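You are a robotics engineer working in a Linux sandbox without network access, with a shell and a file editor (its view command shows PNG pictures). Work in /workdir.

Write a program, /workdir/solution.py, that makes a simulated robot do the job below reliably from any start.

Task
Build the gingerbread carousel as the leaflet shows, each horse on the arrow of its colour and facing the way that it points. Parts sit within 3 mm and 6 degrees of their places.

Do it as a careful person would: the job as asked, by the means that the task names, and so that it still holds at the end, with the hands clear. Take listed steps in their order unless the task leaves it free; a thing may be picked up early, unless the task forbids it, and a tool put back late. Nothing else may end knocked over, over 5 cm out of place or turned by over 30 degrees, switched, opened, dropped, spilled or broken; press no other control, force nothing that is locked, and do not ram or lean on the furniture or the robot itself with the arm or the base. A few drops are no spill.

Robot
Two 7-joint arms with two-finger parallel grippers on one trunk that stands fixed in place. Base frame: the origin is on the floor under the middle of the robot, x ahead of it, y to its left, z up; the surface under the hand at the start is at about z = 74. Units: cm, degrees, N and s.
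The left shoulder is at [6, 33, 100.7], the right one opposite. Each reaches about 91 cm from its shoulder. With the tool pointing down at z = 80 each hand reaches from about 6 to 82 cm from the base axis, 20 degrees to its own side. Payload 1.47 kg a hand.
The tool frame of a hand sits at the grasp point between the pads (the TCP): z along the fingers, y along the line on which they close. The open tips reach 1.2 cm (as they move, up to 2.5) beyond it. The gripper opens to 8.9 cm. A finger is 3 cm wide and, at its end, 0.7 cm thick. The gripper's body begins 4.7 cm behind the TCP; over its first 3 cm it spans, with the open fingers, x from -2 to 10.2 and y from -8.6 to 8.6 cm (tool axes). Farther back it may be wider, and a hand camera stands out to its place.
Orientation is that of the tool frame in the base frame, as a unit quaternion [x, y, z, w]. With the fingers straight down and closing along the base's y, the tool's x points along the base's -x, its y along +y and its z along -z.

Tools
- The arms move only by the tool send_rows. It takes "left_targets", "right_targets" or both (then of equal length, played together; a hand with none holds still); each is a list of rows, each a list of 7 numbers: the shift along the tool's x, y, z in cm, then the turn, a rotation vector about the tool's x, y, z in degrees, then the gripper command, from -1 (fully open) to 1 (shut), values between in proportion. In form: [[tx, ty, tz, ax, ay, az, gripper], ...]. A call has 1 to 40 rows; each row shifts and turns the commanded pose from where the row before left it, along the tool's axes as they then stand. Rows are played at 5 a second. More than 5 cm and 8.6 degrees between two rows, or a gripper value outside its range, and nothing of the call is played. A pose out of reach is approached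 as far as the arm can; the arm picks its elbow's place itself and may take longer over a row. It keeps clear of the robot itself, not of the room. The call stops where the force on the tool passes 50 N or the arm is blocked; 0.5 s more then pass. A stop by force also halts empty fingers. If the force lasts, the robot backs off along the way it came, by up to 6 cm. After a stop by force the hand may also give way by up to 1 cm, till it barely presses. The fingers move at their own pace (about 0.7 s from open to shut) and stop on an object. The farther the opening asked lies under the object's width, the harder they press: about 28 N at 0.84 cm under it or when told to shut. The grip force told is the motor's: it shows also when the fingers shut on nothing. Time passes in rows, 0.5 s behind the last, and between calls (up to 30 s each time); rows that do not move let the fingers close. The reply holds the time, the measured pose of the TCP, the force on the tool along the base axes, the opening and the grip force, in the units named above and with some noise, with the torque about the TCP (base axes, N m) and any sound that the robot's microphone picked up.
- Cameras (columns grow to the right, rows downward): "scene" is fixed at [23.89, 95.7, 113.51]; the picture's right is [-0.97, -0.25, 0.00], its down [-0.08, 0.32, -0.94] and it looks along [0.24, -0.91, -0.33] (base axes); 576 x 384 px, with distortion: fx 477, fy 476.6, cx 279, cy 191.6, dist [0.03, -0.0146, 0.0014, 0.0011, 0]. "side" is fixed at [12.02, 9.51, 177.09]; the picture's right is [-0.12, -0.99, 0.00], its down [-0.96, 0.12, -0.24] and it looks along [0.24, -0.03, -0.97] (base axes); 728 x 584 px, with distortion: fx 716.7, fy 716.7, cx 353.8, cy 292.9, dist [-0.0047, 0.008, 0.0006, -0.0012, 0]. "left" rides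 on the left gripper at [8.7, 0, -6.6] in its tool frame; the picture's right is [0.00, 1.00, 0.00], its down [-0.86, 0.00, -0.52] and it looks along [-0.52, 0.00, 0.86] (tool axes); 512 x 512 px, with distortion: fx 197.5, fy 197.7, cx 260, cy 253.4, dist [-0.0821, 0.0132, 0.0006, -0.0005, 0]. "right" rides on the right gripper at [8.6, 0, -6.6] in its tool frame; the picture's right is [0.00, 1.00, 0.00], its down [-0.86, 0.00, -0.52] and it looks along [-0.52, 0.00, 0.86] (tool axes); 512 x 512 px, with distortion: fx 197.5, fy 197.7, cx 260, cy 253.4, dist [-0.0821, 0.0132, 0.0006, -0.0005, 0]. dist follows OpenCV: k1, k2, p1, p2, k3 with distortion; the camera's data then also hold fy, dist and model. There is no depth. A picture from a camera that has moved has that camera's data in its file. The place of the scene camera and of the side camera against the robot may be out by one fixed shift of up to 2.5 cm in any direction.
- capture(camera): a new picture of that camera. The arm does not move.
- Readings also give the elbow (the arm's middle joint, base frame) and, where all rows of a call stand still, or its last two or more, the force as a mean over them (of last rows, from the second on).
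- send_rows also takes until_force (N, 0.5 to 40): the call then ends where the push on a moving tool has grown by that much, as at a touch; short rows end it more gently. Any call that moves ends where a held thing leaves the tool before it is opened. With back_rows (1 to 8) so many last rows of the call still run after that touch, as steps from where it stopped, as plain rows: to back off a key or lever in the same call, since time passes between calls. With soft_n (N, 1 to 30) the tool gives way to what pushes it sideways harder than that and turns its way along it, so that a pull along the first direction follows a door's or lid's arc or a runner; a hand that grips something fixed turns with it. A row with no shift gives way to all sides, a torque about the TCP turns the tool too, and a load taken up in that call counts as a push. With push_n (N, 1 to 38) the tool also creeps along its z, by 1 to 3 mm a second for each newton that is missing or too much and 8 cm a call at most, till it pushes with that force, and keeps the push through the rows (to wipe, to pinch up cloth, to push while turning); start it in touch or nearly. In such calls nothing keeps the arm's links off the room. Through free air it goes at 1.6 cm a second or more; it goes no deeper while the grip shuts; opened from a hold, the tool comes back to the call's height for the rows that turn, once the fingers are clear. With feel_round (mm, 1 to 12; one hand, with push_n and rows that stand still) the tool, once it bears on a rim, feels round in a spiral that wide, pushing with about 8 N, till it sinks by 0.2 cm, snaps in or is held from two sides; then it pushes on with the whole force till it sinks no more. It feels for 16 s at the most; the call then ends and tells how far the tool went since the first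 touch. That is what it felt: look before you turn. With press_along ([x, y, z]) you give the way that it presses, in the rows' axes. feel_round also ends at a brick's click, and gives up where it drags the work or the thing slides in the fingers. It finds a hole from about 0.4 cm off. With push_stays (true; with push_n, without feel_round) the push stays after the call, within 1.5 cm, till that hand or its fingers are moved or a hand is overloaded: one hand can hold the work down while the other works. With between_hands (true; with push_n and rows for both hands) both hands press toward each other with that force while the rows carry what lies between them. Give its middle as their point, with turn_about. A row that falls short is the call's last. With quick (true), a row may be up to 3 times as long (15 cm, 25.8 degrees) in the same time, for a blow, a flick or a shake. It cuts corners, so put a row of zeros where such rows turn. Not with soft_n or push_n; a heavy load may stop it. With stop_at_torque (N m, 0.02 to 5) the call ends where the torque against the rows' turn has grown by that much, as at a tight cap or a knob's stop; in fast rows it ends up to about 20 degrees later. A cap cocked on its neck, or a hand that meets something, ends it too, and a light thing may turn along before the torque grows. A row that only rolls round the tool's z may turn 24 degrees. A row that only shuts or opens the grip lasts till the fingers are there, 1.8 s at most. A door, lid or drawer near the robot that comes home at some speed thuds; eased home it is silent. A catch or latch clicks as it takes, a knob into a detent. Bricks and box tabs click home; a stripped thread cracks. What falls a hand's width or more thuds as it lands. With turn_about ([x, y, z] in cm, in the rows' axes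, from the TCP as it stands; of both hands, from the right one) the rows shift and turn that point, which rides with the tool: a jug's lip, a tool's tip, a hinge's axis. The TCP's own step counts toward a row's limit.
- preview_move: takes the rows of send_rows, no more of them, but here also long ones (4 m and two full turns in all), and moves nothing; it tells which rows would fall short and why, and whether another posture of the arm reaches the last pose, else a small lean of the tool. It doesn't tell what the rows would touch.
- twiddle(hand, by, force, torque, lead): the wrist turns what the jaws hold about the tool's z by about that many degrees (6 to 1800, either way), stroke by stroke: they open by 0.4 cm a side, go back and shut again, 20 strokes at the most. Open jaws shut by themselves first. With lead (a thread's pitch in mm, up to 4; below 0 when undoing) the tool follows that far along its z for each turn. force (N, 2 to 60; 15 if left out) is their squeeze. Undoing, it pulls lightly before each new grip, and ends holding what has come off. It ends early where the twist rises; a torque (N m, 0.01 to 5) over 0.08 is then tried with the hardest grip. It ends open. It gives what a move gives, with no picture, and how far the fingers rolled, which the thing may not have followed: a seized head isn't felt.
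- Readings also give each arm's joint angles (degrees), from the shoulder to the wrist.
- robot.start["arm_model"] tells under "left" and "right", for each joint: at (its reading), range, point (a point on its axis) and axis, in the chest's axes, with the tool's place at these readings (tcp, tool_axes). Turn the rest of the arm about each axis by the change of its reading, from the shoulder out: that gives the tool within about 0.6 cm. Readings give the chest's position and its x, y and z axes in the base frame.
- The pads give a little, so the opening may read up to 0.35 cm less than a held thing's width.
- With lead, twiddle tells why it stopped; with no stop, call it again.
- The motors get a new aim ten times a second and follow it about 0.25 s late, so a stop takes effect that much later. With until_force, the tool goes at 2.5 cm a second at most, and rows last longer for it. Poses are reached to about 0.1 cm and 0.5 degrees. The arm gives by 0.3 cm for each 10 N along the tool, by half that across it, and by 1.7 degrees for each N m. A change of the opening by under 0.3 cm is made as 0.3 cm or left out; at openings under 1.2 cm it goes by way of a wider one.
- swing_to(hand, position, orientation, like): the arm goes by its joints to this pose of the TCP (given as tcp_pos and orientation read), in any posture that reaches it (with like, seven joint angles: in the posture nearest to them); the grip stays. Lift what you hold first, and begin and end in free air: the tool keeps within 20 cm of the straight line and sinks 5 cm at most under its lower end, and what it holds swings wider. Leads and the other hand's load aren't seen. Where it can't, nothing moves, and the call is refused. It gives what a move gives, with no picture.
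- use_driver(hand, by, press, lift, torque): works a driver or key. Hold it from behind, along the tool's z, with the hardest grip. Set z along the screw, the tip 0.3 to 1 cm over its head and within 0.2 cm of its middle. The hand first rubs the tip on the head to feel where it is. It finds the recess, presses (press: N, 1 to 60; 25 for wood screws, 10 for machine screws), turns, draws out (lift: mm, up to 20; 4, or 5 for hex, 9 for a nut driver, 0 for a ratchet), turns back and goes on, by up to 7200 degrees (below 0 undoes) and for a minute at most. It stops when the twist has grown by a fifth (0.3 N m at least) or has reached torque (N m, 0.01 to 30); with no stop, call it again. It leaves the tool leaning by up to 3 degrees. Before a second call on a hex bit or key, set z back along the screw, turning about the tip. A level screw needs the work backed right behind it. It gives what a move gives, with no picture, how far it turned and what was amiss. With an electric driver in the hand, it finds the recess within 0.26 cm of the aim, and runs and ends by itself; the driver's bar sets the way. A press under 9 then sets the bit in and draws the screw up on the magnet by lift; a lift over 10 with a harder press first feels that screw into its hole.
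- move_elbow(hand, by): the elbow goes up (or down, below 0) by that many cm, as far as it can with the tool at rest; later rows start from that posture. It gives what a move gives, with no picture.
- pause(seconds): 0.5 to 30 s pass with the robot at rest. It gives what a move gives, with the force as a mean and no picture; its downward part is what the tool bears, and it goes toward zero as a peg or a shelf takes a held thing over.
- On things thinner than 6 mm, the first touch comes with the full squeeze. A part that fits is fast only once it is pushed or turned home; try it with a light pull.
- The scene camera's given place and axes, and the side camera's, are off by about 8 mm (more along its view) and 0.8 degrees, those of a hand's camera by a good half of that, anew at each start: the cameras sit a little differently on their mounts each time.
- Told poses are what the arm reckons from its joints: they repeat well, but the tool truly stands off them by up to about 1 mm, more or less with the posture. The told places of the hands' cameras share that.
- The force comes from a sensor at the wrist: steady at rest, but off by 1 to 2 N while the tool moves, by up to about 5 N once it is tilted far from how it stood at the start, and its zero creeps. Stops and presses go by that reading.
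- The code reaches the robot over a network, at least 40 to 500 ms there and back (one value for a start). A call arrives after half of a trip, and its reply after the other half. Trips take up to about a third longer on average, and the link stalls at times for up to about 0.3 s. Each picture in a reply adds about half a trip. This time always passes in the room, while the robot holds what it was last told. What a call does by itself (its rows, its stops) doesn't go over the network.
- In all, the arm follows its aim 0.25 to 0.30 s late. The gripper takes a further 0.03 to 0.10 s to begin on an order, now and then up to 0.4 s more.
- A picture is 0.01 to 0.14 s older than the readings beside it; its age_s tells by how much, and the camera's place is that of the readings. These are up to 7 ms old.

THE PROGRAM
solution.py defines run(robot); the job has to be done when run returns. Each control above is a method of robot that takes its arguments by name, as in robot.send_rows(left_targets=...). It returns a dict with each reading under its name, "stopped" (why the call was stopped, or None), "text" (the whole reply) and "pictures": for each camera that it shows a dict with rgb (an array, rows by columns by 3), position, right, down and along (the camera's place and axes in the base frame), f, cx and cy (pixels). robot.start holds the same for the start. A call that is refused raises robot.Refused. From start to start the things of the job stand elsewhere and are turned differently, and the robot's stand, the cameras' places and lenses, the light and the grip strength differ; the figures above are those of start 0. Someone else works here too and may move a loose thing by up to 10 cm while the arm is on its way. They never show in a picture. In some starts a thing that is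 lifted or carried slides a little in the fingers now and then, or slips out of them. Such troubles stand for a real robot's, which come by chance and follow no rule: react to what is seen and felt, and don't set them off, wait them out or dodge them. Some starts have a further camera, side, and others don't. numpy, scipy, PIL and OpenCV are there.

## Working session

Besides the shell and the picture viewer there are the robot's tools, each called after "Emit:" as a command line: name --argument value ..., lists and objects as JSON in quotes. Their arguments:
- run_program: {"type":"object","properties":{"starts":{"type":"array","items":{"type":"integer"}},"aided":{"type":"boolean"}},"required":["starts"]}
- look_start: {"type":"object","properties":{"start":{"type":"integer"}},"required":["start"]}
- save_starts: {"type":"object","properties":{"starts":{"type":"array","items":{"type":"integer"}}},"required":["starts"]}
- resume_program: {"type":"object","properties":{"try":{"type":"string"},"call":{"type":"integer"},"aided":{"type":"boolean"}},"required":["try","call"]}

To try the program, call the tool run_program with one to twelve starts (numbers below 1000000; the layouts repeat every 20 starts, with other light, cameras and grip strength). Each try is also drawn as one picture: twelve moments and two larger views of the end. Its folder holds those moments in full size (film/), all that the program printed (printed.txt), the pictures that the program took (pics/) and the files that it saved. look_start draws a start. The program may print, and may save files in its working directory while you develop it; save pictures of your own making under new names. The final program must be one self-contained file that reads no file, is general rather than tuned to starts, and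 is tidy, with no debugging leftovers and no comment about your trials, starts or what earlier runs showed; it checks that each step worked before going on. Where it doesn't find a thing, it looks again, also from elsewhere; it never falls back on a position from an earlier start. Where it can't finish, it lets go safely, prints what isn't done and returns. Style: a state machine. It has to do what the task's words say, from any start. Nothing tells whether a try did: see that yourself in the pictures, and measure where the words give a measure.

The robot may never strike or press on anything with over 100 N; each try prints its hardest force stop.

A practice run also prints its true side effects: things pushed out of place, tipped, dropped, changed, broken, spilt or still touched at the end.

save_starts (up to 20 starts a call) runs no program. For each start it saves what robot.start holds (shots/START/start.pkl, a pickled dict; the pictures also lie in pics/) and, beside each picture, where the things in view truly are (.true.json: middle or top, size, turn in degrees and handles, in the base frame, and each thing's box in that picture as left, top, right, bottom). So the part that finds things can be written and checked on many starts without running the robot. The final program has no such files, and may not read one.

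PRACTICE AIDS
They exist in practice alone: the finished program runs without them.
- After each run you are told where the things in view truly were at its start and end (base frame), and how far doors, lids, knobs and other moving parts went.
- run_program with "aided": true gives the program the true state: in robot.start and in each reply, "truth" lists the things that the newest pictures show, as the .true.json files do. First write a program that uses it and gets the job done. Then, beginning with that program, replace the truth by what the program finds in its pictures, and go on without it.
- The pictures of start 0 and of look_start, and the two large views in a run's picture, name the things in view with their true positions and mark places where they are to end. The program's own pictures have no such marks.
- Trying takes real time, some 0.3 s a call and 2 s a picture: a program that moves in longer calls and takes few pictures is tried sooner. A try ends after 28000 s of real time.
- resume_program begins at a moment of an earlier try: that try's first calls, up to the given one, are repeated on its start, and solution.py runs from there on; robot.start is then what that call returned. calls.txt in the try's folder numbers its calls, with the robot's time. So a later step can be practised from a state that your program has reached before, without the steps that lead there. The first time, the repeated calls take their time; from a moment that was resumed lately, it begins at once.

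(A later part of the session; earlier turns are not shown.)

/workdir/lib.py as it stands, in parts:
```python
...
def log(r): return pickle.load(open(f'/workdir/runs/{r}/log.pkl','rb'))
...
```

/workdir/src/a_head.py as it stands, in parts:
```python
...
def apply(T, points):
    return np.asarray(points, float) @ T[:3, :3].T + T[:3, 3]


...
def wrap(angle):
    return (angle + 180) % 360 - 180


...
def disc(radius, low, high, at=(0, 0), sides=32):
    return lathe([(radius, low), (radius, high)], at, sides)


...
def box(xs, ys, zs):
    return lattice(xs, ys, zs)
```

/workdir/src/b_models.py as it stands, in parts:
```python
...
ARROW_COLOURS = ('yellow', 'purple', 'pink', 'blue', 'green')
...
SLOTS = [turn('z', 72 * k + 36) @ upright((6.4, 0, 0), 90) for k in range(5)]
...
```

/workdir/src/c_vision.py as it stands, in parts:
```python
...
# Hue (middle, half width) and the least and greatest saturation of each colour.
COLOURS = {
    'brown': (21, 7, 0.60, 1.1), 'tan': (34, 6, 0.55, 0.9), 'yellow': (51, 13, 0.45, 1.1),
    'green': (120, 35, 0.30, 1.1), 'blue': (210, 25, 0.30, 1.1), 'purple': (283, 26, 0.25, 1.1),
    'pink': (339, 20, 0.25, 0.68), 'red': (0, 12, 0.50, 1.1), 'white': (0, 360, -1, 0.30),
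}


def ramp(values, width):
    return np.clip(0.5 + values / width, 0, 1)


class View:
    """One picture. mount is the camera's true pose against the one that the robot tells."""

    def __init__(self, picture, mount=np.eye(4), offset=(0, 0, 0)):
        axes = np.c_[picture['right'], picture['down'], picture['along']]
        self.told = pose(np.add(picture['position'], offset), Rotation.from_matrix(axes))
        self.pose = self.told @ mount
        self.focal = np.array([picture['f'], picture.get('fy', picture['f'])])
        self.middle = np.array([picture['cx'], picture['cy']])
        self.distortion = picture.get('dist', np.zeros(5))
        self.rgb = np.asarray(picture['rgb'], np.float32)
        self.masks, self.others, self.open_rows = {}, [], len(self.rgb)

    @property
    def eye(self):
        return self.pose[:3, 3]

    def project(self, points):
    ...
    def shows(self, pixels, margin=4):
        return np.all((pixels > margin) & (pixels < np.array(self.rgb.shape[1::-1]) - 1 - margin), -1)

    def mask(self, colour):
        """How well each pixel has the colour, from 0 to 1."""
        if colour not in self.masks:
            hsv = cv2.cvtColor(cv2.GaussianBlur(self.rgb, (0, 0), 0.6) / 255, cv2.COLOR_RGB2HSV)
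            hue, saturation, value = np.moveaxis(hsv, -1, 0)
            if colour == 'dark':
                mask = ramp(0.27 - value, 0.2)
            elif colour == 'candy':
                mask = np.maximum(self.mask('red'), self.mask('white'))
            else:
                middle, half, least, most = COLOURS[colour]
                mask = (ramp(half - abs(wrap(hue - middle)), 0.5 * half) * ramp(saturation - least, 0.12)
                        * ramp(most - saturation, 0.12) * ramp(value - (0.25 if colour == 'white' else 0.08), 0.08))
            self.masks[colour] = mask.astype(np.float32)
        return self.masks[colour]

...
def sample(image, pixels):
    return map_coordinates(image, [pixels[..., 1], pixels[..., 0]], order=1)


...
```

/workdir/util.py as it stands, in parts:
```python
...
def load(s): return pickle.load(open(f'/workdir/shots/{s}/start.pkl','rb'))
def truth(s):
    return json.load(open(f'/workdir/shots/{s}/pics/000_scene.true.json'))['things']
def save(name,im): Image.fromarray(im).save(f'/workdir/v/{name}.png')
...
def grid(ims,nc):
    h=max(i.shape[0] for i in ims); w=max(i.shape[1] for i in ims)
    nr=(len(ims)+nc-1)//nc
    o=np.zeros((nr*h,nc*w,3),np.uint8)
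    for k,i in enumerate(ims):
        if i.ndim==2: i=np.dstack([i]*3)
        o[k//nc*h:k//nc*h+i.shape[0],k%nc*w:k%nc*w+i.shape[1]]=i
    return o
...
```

View /workdir/v/o.png

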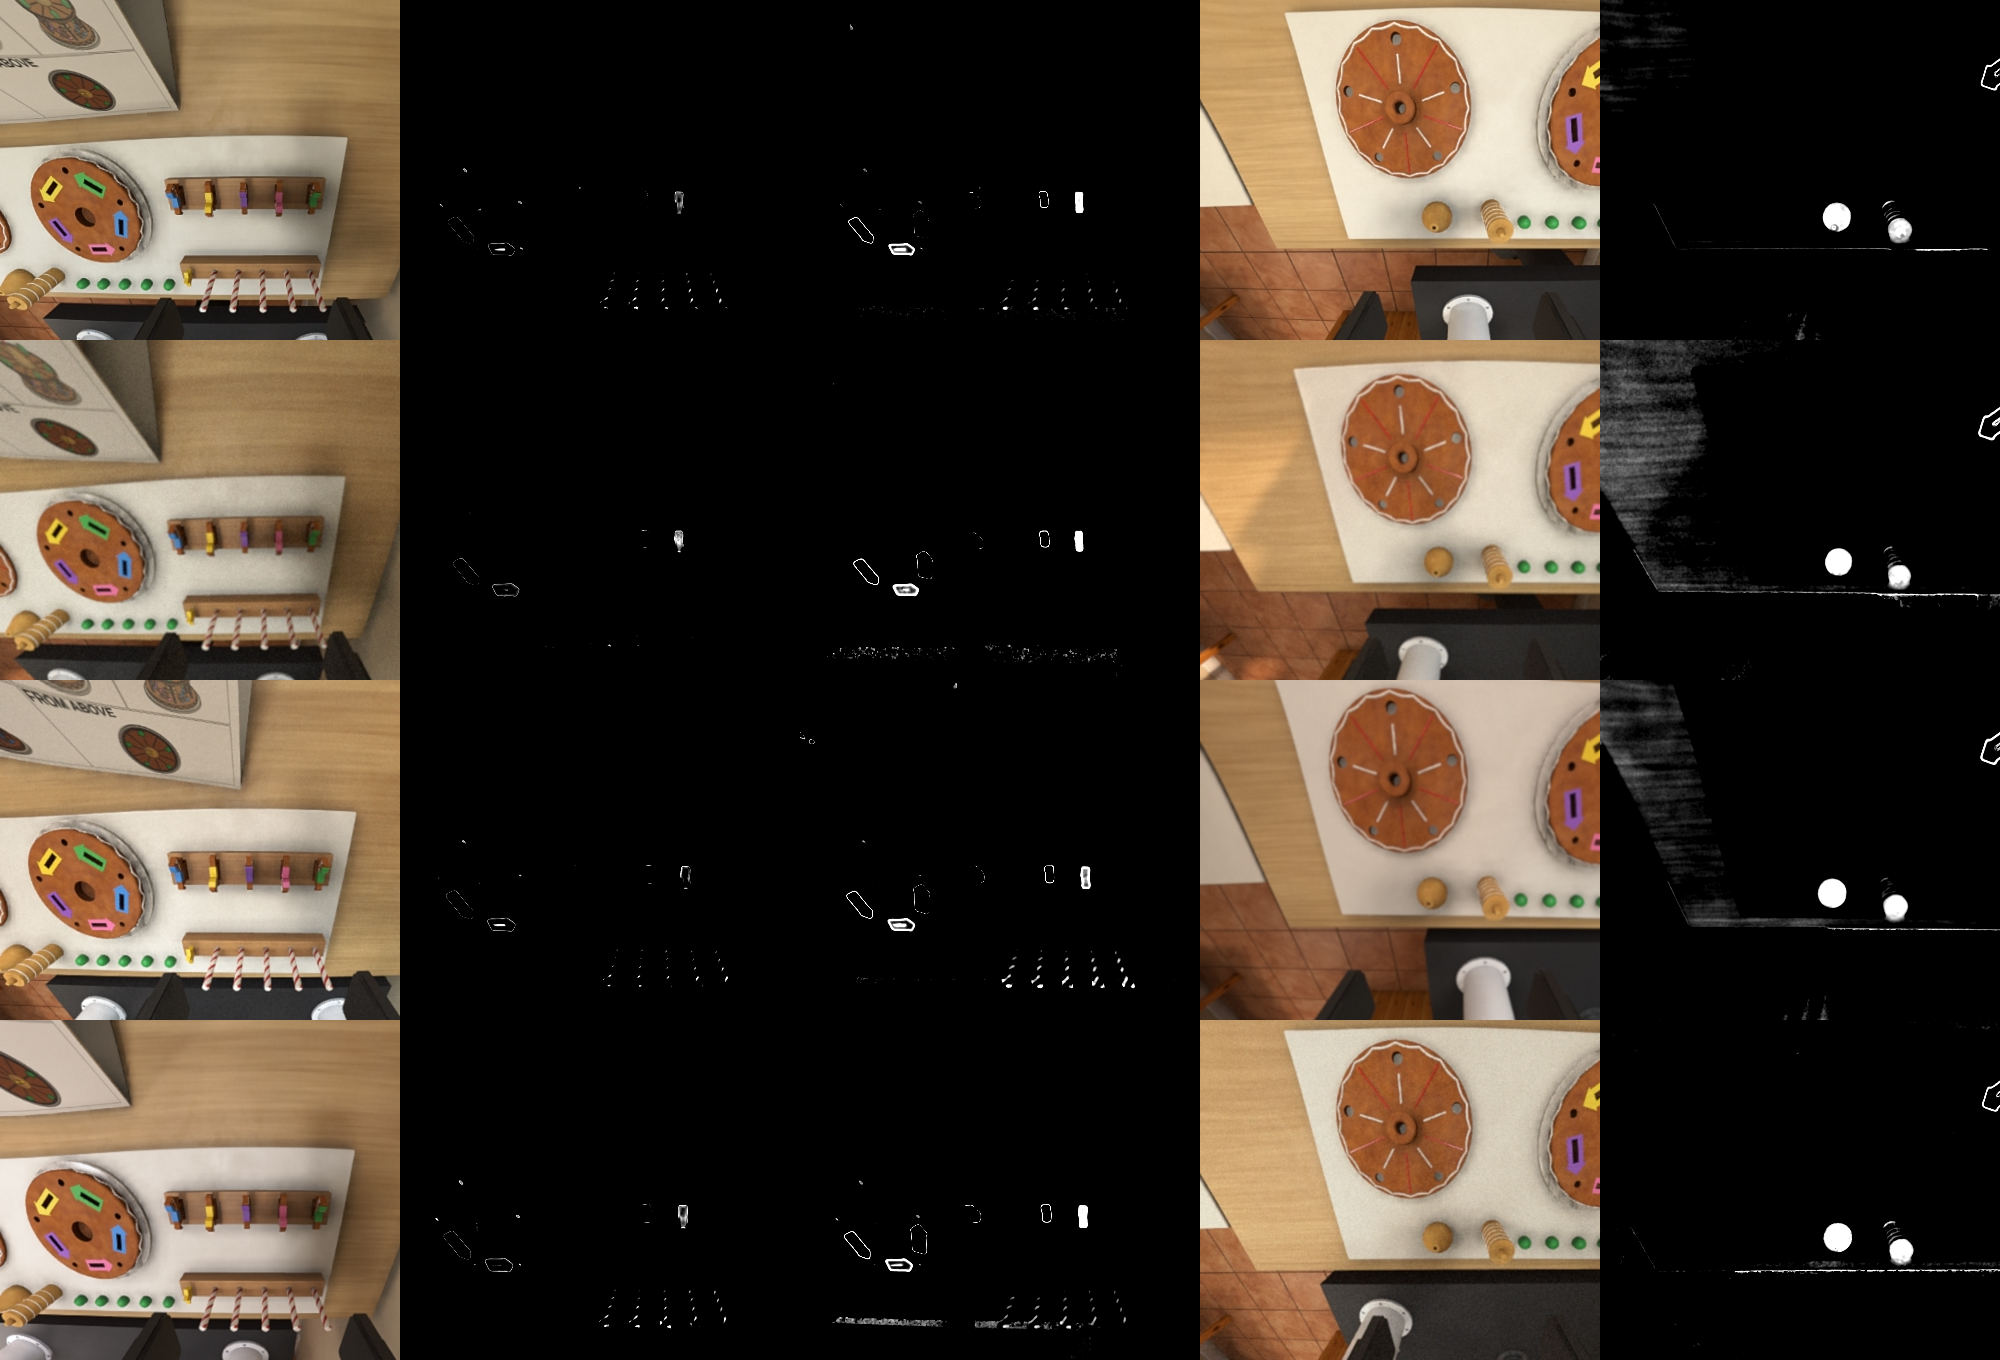

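```bash
cd /workdir; cat > t2.py <<'E'
from lib import *
def white(rgb):
    px=cv2.resize(rgb,None,fx=.25,fy=.25,interpolation=cv2.INTER_AREA).reshape(-1,3)
    v=px.max(1); s=1-px.min(1)/(v+1e-6)
    k=(s<0.35)&(v>90)&(v<250)
    return np.median(px[k]/px[k].mean(1,keepdims=True),0),k.mean()
for s in range(20):
    st=load(s); out=[]
    for c in('left','right','scene'):
        p=st['pictures'][c]; v=View(p); b=np.array(truth(s)[0]['centre'])
        P=b+np.array([(x,y,-1.5) for x in np.arange(-9,-3,.5) for y in np.arange(-35,-15,1)]+[(x,y,-1.5) for x in np.arange(-10,8,1) for y in np.arange(13,19,1)])
        uv=v.project(P); uv=uv[v.shows(uv)]
        px=np.stack([sample(v.rgb[...,k],uv) for k in range(3)],1); m=np.median(px,0) if len(px) else np.ones(3)
        w,f=white(v.rgb)
        out.append(f'{c} board {m.round(0)} {(m/m.mean()).round(2)} est {w.round(2)}')
    print(s,' | '.join(out))
E
python t2.py
```

```text
0 left board [247. 235. 210.] [1.07 1.02 0.91] est [1.11 1.01 0.88] | right board [187. 182. 169.] [1.04 1.01 0.94] est [1.07 1.01 0.93] | scene board [210. 191. 173.] [1.1 1.  0.9] est [1.13 1.   0.87]
1 left board [215. 203. 181.] [1.08 1.01 0.91] est [1.12 1.01 0.87] | right board [188. 181. 167.] [1.05 1.01 0.93] est [1.09 1.01 0.9 ] | scene board [170. 165. 148.] [1.06 1.02 0.92] est [1.11 1.02 0.88]
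2 left board [228. 211. 184.] [1.1  1.02 0.88] est [1.12 1.01 0.87] | right board [233. 219. 194.] [1.08 1.02 0.9 ] est [1.13 1.01 0.87] | scene board [190. 170. 143.] [1.13 1.02 0.85] est [1.13 1.01 0.86]
3 left board [216. 198. 179.] [1.09 1.   0.91] est [1.12 1.   0.88] | right board [217. 211. 200.] [1.04 1.01 0.95] est [1.08 1.01 0.91] | scene board [188. 171. 159.] [1.09 0.99 0.92] est [1.12 0.99 0.88]
4 left board [229. 220. 202.] [1.06 1.01 0.93] est [1.1  1.01 0.91] | right board [255. 248. 222.] [1.05 1.03 0.92] est [1.15 0.99 0.86] | scene board [228. 211. 189.] [1.09 1.01 0.9 ] est [1.11 1.   0.89]
5 left board [251. 246. 238.] [1.02 1.   0.97] est [1.14 0.99 0.88] | right board [181. 171. 156.] [1.07 1.01 0.92] est [1.11 1.01 0.89] | scene board [178. 156. 126.] [1.16 1.02 0.83] est [1.1 1.  0.9]
6 left board [220. 210. 197.] [1.05 1.   0.94] est [1.07 1.   0.93] | right board [232. 230. 220.] [1.02 1.01 0.97] est [1.11 1.01 0.91] | scene board [212. 205. 193.] [1.04 1.01 0.95] est [1.11 1.01 0.9 ]
7 left board [222. 206. 183.] [1.09 1.01 0.9 ] est [1.12 1.01 0.88] | right board [173. 153. 133.] [1.13 1.   0.87] est [1.15 1.   0.85] | scene board [169. 156. 140.] [1.09 1.01 0.9 ] est [1.11 1.01 0.88]
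8 left board [254. 253. 239.] [1.02 1.02 0.96] est [1.06 1.02 0.93] | right board [252. 249. 237.] [1.02 1.01 0.96] est [1.08 1.01 0.9 ] | scene board [215. 207. 188.] [1.06 1.02 0.93] est [1.06 1.02 0.92]
9 left board [195. 183. 169.] [1.07 1.01 0.93] est [1.11 1.   0.89] | right board [205. 187. 166.] [1.1  1.01 0.89] est [1.11 1.01 0.88] | scene board [183. 173. 158.] [1.07 1.01 0.92] est [1.1  1.01 0.89]
10 left board [200. 187. 167.] [1.08 1.01 0.9 ] est [1.1  1.01 0.89] | right board [237. 223. 201.] [1.08 1.01 0.91] est [1.11 1.   0.89] | scene board [193. 171. 149.] [1.13 1.   0.87] est [1.13 1.   0.86]
11 left board [161. 149. 126.] [1.11 1.03 0.87] est [1.11 1.02 0.87] | right board [148. 129. 107.] [1.16 1.01 0.84] est [1.17 1.   0.84] | scene board [128. 112.  89.] [1.17 1.02 0.81] est [1.13 1.01 0.86]
12 left board [174. 161. 140.] [1.1  1.02 0.88] est [1.09 1.02 0.88] | right board [217. 194. 163.] [1.13 1.01 0.85] est [1.14 1.01 0.84] | scene board [175. 163. 138.] [1.1  1.03 0.87] est [1.09 1.03 0.88]
13 left board [141. 132. 119.] [1.08 1.01 0.91] est [1.08 1.01 0.91] | right board [119. 114. 104.] [1.06 1.01 0.93] est [1.06 1.01 0.92] | scene board [138. 100.  73.] [1.33 0.97 0.71] est [1.13 1.   0.88]
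14 left board [175. 156. 133.] [1.13 1.01 0.86] est [1.13 1.01 0.86] | right board [145. 137. 120.] [1.08 1.02 0.9 ] est [1.09 1.02 0.88] | scene board [136. 111.  97.] [1.19 0.97 0.84] est [1.08 1.02 0.9 ]
15 left board [142. 125. 103.] [1.15 1.01 0.84] est [1.13 1.01 0.86] | right board [157. 133. 108.] [1.18 1.01 0.81] est [1.16 1.   0.84] | scene board [138. 114.  95.] [1.19 0.99 0.82] est [1.14 1.   0.86]
16 left board [235. 215. 185.] [1.11 1.02 0.87] est [1.13 1.01 0.85] | right board [197. 184. 165.] [1.08 1.01 0.91] est [1.11 1.01 0.89] | scene board [191. 182. 162.] [1.07 1.02 0.91] est [1.1  1.02 0.89]
17 left board [255. 255. 241.] [1.02 1.02 0.96] est [1.13 1.01 0.86] | right board [254. 251. 225.] [1.04 1.03 0.92] est [1.18 1.   0.81] | scene board [239. 229. 207.] [1.06 1.02 0.92] est [1.1  1.02 0.89]
18 left board [226. 211. 185.] [1.09 1.02 0.89] est [1.11 1.02 0.88] | right board [233. 218. 189.] [1.09 1.02 0.88] est [1.11 1.02 0.86] | scene board [254. 201. 155.] [1.25 0.99 0.76] est [1.19 0.99 0.82]
19 left board [136. 125. 110.] [1.1  1.02 0.89] est [1.1  1.01 0.88] | right board [181. 168. 157.] [1.07 1.   0.93] est [1.1  1.   0.91] | scene board [143. 131. 115.] [1.1  1.01 0.89] est [1.11 1.   0.89]
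```

```bash
cd /workdir; cat > t2.py <<'E'
from lib import *
cal=pickle.load(open('cal8.pkl','rb'))
def white(rgb):
    px=cv2.resize(rgb[:300],None,fx=.25,fy=.25,interpolation=cv2.INTER_AREA).reshape(-1,3)
    v=px.max(1); px=px[(v>max(70,np.percentile(v,40)))&(v<253)]
    s=1-px.min(1)/(px.max(1)+1e-6)
    k=s<np.percentile(s,25)
    return np.median(px[k]/px[k].mean(1,keepdims=True),0),k.mean()
for s in (0,1,3,19):
  for p in log(f'008_start{s}'):
    if p['cam']=='side': continue
    m,b=cal[s,p['cam']]; v=View(p,m)
    P=apply(b,disc(13,-3,-3)); uv=v.project(P); uv=uv[v.shows(uv)]
    px=np.stack([sample(v.rgb[...,k],uv) for k in range(3)],1); m=np.median(px,0)
    print(s,p['cam'],p['tag'],m.round(0),(m/m.mean()).round(2),white(v.rgb)[0].round(2))
E
python t2.py | awk 'NR%2==0 || NR<17'
```

```text
0 right cal [211. 206. 191.] [1.04 1.02 0.94] [1.03 1.01 0.96]
0 right cal [226. 221. 205.] [1.04 1.02 0.94] [1.04 1.02 0.95]
0 right cal [218. 214. 201.] [1.03 1.02 0.95] [1.03 1.02 0.96]
0 right cal [218. 216. 202.] [1.03 1.02 0.95] [1.02 1.02 0.96]
0 right cal [199. 195. 179.] [1.04 1.02 0.94] [1.03 1.02 0.95]
0 right cal [209. 205. 188.] [1.04 1.02 0.94] [1.03 1.02 0.96]
0 right over [225. 222. 206.] [1.03 1.02 0.95] [1.03 1.02 0.95]
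0 right over [207. 202. 185.] [1.04 1.02 0.93] [1.04 1.02 0.94]
0 left cal [212. 203. 182.] [1.07 1.02 0.91] [1.06 1.02 0.93]
0 left cal [239. 230. 208.] [1.06 1.02 0.92] [1.06 1.02 0.92]
0 left cal [231. 224. 206.] [1.05 1.02 0.93] [1.05 1.02 0.93]
0 left cal [244. 236. 215.] [1.05 1.02 0.93] [1.05 1.02 0.94]
0 left cal [239. 228. 205.] [1.07 1.02 0.91] [1.04 1.02 0.94]
0 left cal [228. 219. 200.] [1.06 1.02 0.93] [1.05 1.02 0.94]
0 left over [226. 219. 198.] [1.05 1.02 0.92] [1.06 1.02 0.93]
0 left over [245. 234. 211.] [1.06 1.02 0.92] [1.07 1.02 0.91]
0 left side [nan nan nan] [nan nan nan] [1.07 1.01 0.92]
0 left side [225. 217. 198.] [1.06 1.01 0.93] [1.04 1.02 0.95]
1 right cal [205. 198. 184.] [1.05 1.01 0.94] [1.05 1.02 0.94]
1 right cal [215. 209. 192.] [1.05 1.02 0.94] [1.03 1.02 0.95]
1 right cal [206. 199. 182.] [1.05 1.02 0.93] [1.03 1.02 0.95]
1 right over [206. 199. 182.] [1.05 1.02 0.93] [1.06 1.02 0.93]
1 left cal [211. 199. 180.] [1.07 1.01 0.92] [1.07 1.02 0.91]
1 left cal [226. 215. 195.] [1.07 1.02 0.92] [1.06 1.02 0.93]
1 left cal [233. 222. 201.] [1.06 1.02 0.92] [1.06 1.02 0.93]
1 left over [221. 208. 185.] [1.08 1.02 0.9 ] [1.08 1.02 0.91]
3 right cal [221. 214. 200.] [1.04 1.01 0.95] [1.04 1.01 0.95]
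3 right cal [208. 202. 190.] [1.04 1.01 0.95] [1.03 1.01 0.96]
3 right cal [234. 224. 210.] [1.05 1.01 0.94] [1.03 1.01 0.96]
3 right over [226. 215. 199.] [1.06 1.01 0.93] [1.05 1.01 0.94]
3 left cal [207. 195. 177.] [1.07 1.01 0.92] [1.09 1.   0.91]
3 left cal [199. 183. 166.] [1.09 1.   0.91] [1.06 1.   0.93]
3 left cal [210. 195. 178.] [1.08 1.   0.92] [1.05 1.01 0.94]
3 left over [193. 177. 158.] [1.1 1.  0.9] [1.1 1.  0.9]
19 right cal [228. 217. 205.] [1.05 1.   0.95] [1.05 1.   0.95]
19 right cal [209. 198. 189.] [1.05 1.   0.95] [1.04 1.   0.97]
19 right cal [219. 209. 199.] [1.05 1.   0.95] [1.04 1.   0.96]
19 right over [215. 204. 193.] [1.05 1.   0.95] [1.05 1.   0.95]
19 left cal [178. 165. 147.] [1.09 1.01 0.9 ] [1.07 1.02 0.91]
19 left cal [180. 169. 151.] [1.08 1.02 0.91] [1.07 1.02 0.91]
19 left cal [186. 173. 156.] [1.08 1.01 0.91] [1.07 1.02 0.91]
19 left over [158. 147. 132.] [1.08 1.01 0.9 ] [1.07 1.02 0.91]
numpy/_core/fromnumeric.py:3860: RuntimeWarning: Mean of empty slice.
  return _methods._mean(a, axis=axis, dtype=dtype,
numpy/_core/_methods.py:136: RuntimeWarning: invalid value encountered in divide
  ret = um.true_divide(
```

```bash
cd /workdir; python - <<'E'
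import re
s=open('src/c_vision.py').read()
s=s.replace('''class View:
    """One picture. mount is the camera's true pose against the one that the robot tells."""

    def __init__(self, picture, mount=np.eye(4), offset=(0, 0, 0)):''','''def colour_cast(rgb):
    """The tint that the camera gives to white, from the palest of the picture's bright places."""
    pixels = cv2.resize(rgb[:300], None, fx=0.25, fy=0.25, interpolation=cv2.INTER_AREA).reshape(-1, 3) + 1
    value = pixels.max(1)
    pixels = pixels[(value >= min(np.percentile(value, 40), 200)) & (value < 255)]
    paleness = pixels.min(1) / pixels.max(1)
    pixels = pixels[paleness >= np.percentile(paleness, 75)]
    return np.median(pixels / pixels.mean(1, keepdims=True), axis=0)


class View:
    """One picture. mount is the camera's true pose against the one that the robot tells."""

    def __init__(self, picture, mount=np.eye(4), offset=(0, 0, 0), cast=None):''')
s=s.replace('''        self.rgb = np.asarray(picture['rgb'], np.float32)
''','''        rgb = np.asarray(picture['rgb'], np.float32)
        self.cast = colour_cast(rgb) if cast is None else cast
        self.rgb = (rgb / self.cast * 215 / np.percentile(rgb.max(2), 88)).astype(np.float32)
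''')
open('src/c_vision.py','w').write(s)
E
cat > t2.py <<'E'
from lib import *
cal=pickle.load(open('cal8.pkl','rb'))
S={}
def add(name,v,P):
    uv=v.project(np.array(P,float)); uv=uv[v.shows(uv)&(uv[:,1]<330)]
    if len(uv)<2: return
    im=cv2.GaussianBlur(v.rgb,(0,0),0.6)
    px=np.stack([sample(im[...,k],uv) for k in range(3)],1)
    hsv=cv2.cvtColor((px[None]/255).astype(np.float32),cv2.COLOR_RGB2HSV)[0]
    S.setdefault(name,[]).append(np.c_[hsv,np.log((px[:,0]+5)*(px[:,2]+5)/(px[:,1]+5)**2)])
for s in (0,1,3,19):
  for p in log(f'008_start{s}'):
    if p['cam']=='side' or p['tag']=='side': continue
    m,b=cal[s,p['cam']]; v=View(p,m)
    for c,sl in zip(ARROW_COLOURS,SLOTS): add(c,v,apply(b@sl,box((1.9,2.2),(-.4,.4),[0])))
    add('brown',v,apply(b,disc(3.4,0,0)))
    add('board',v,apply(b,disc(13,-3,-3)))
    add('wood',v,apply(b,box(np.arange(0,10),(-50,48),[-4.4])))
    add('rack',v,apply(b,box((1,5),(-20.2,-25.4,-30.6),[-1.4])))
    add('cone',v,apply(b,disc(1,0,0,(-15.55,25.95))))
    add('column',v,apply(b,disc(.8,0,2,(-14.5,16.5))+disc(.8,3,5,(-14.5,16.5))))
    add('gum',v,apply(b,box([-16.7],10.4-5.2*np.arange(5),[-1.8])))
    add('stick',v,apply(b,box([-11.5],-21.6-4.6*np.arange(5),np.arange(2,9,.3))))
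    add('star',v,apply(b,box([-11.5,-11.2,-11.8],[-17],[2])))
    for c,y in zip(('blue','yellow','purple','pink','green'),-17.6-5.2*np.arange(5)): add('h'+c,v,apply(b,box([2.9,3,3.1],[y],[1.7])))
for k,a in S.items():
    a=np.vstack(a); 
    if k in('stick','pink','hpink'): a[:,0]=wrap(a[:,0])
    print(k.ljust(8),len(a),*[np.percentile(a[:,i],[5,25,50,75,95]).round(0 if i==0 else 2) for i in range(4)])
E
python t2.py
```

```text
yellow   256 [48. 50. 51. 52. 55.] [0.56 0.61 0.63 0.67 0.75] [0.84 0.88 0.92 0.95 1.  ] [-1.05 -0.85 -0.78 -0.73 -0.63]
purple   256 [268. 269. 270. 271. 272.] [0.44 0.47 0.49 0.51 0.53] [0.62 0.75 0.78 0.82 0.87] [0.87 0.96 1.02 1.08 1.15]
pink     256 [-32. -30. -29. -27. -26.] [0.38 0.41 0.43 0.46 0.5 ] [0.7  0.84 0.87 0.92 0.97] [0.72 0.8  0.85 0.94 1.02]
blue     256 [212. 213. 213. 214. 215.] [0.55 0.58 0.61 0.64 0.67] [0.8  0.83 0.87 0.9  0.95] [-0.19 -0.14 -0.1  -0.07 -0.03]
green    256 [118. 124. 125. 126. 127.] [0.4  0.45 0.48 0.5  0.53] [0.61 0.65 0.68 0.7  0.75] [-1.35 -1.24 -1.17 -1.1  -0.93]
brown    4096 [22. 23. 24. 24. 25.] [0.63 0.65 0.67 0.68 0.7 ] [0.51 0.58 0.61 0.64 0.68] [-0.1  -0.07 -0.05 -0.    0.03]
board    4006 [ 15.  28.  34. 175. 272.] [0.   0.01 0.02 0.05 0.41] [0.61 0.73 0.81 0.86 0.91] [-0.11 -0.01 -0.    0.    0.02]
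rack     255 [ 23.  26.  27.  28. 291.] [0.36 0.42 0.47 0.52 0.75] [0.33 0.47 0.55 0.61 0.7 ] [-0.63 -0.04 -0.02  0.01  0.9 ]
column   7303 [31. 32. 33. 35. 36.] [0.29 0.38 0.5  0.57 0.61] [0.44 0.55 0.62 0.69 0.78] [-0.3  -0.26 -0.18 -0.09 -0.04]
gum      320 [131. 132. 133. 134. 135.] [0.48 0.51 0.53 0.55 0.57] [0.49 0.57 0.62 0.67 0.7 ] [-1.37 -1.3  -1.24 -1.18 -1.08]
stick    3258 [ 2.  6. 11. 17. 26.] [0.08 0.15 0.23 0.38 0.59] [0.46 0.54 0.61 0.68 0.76] [0.01 0.06 0.15 0.3  0.67]
star     180 [44. 45. 46. 47. 49.] [0.68 0.8  0.84 0.85 0.87] [0.54 0.6  0.65 0.7  0.84] [-1.36 -1.29 -1.23 -1.12 -0.82]
hblue    150 [212. 213. 214. 214. 215.] [0.55 0.59 0.61 0.64 0.65] [0.63 0.72 0.77 0.81 0.86] [-0.16 -0.12 -0.09 -0.05 -0.02]
wood     484 [31. 33. 33. 34. 35.] [0.36 0.41 0.44 0.47 0.51] [0.43 0.55 0.62 0.72 0.79] [-0.18 -0.15 -0.13 -0.12 -0.09]
cone     2826 [33. 34. 35. 36. 37.] [0.53 0.56 0.58 0.6  0.62] [0.56 0.63 0.69 0.75 0.84] [-0.32 -0.3  -0.29 -0.28 -0.25]
hyellow  129 [43. 45. 46. 47. 48.] [0.64 0.7  0.74 0.77 0.81] [0.61 0.68 0.75 0.83 0.94] [-1.1  -0.99 -0.9  -0.81 -0.69]
hpurple  105 [266. 270. 273. 275. 279.] [0.44 0.47 0.5  0.51 0.53] [0.42 0.49 0.57 0.64 0.69] [0.87 0.99 1.06 1.11 1.16]
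hpink    93 [-25. -22. -18. -16.  -2.] [0.31 0.49 0.51 0.52 0.53] [0.18 0.56 0.61 0.66 0.77] [0.29 0.89 0.94 0.99 1.03]
hgreen   72 [ 99. 108. 118. 121. 125.] [0.47 0.5  0.51 0.53 0.56] [0.32 0.36 0.4  0.46 0.55] [-1.41 -1.35 -1.28 -1.18 -0.94]
```

```bash
cd /workdir; python - <<'E'
s=open('src/c_vision.py').read()
a=s.index('COLOURS = {'); b=s.index('def ramp')
s=s[:a]+'''COLOURS = {
    'brown': (22, 8, 0.52, 1.1), 'tan': (35, 6, 0.49, 0.8), 'wafer': (34, 6, 0.25, 0.8), 'yellow': (52, 12, 0.40, 1.1),
    'green': (125, 35, 0.27, 1.1), 'blue': (213, 25, 0.30, 1.1), 'purple': (275, 28, 0.25, 1.1),
    'pink': (333, 20, 0.25, 0.66), 'red': (0, 13, 0.40, 1.1), 'white': (0, 360, -1, 0.25),
}


'''+s[b:]
s=s.replace('''            elif colour == 'candy':
''','''            elif colour == 'striped':
                red, green, blue = np.moveaxis(cv2.GaussianBlur(self.rgb, (0, 0), 1.2) + 25, -1, 0)
                mask = ramp(np.log(red * blue / green ** 2) - 0.06, 0.08) * ramp(red / blue - 1.05, 0.1) * ramp(25 - abs(wrap(hue)), 10)
            elif colour == 'candy':
''')
open('src/c_vision.py','w').write(s)
E
cat > t2.py <<'E'
from lib import *
cal=pickle.load(open('cal8.pkl','rb'))
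ims=[]
for s in (0,1,3,19):
    L=[p for p in log(f'008_start{s}') if p['tag']=='over']
    v=View(L[1]); v2=View(L[2]); v0=View(L[0])
    for im in (v.rgb.clip(0,255).astype(np.uint8),(v.mask('striped')*255).astype(np.uint8),(v0.mask('striped')*255).astype(np.uint8),(v2.mask('tan')*255).astype(np.uint8),(v2.mask('brown')*255).astype(np.uint8)):
        ims.append(im[:340,:400])
save('o',grid(ims,5))
E
python t2.py
```

```text
(no output)
```

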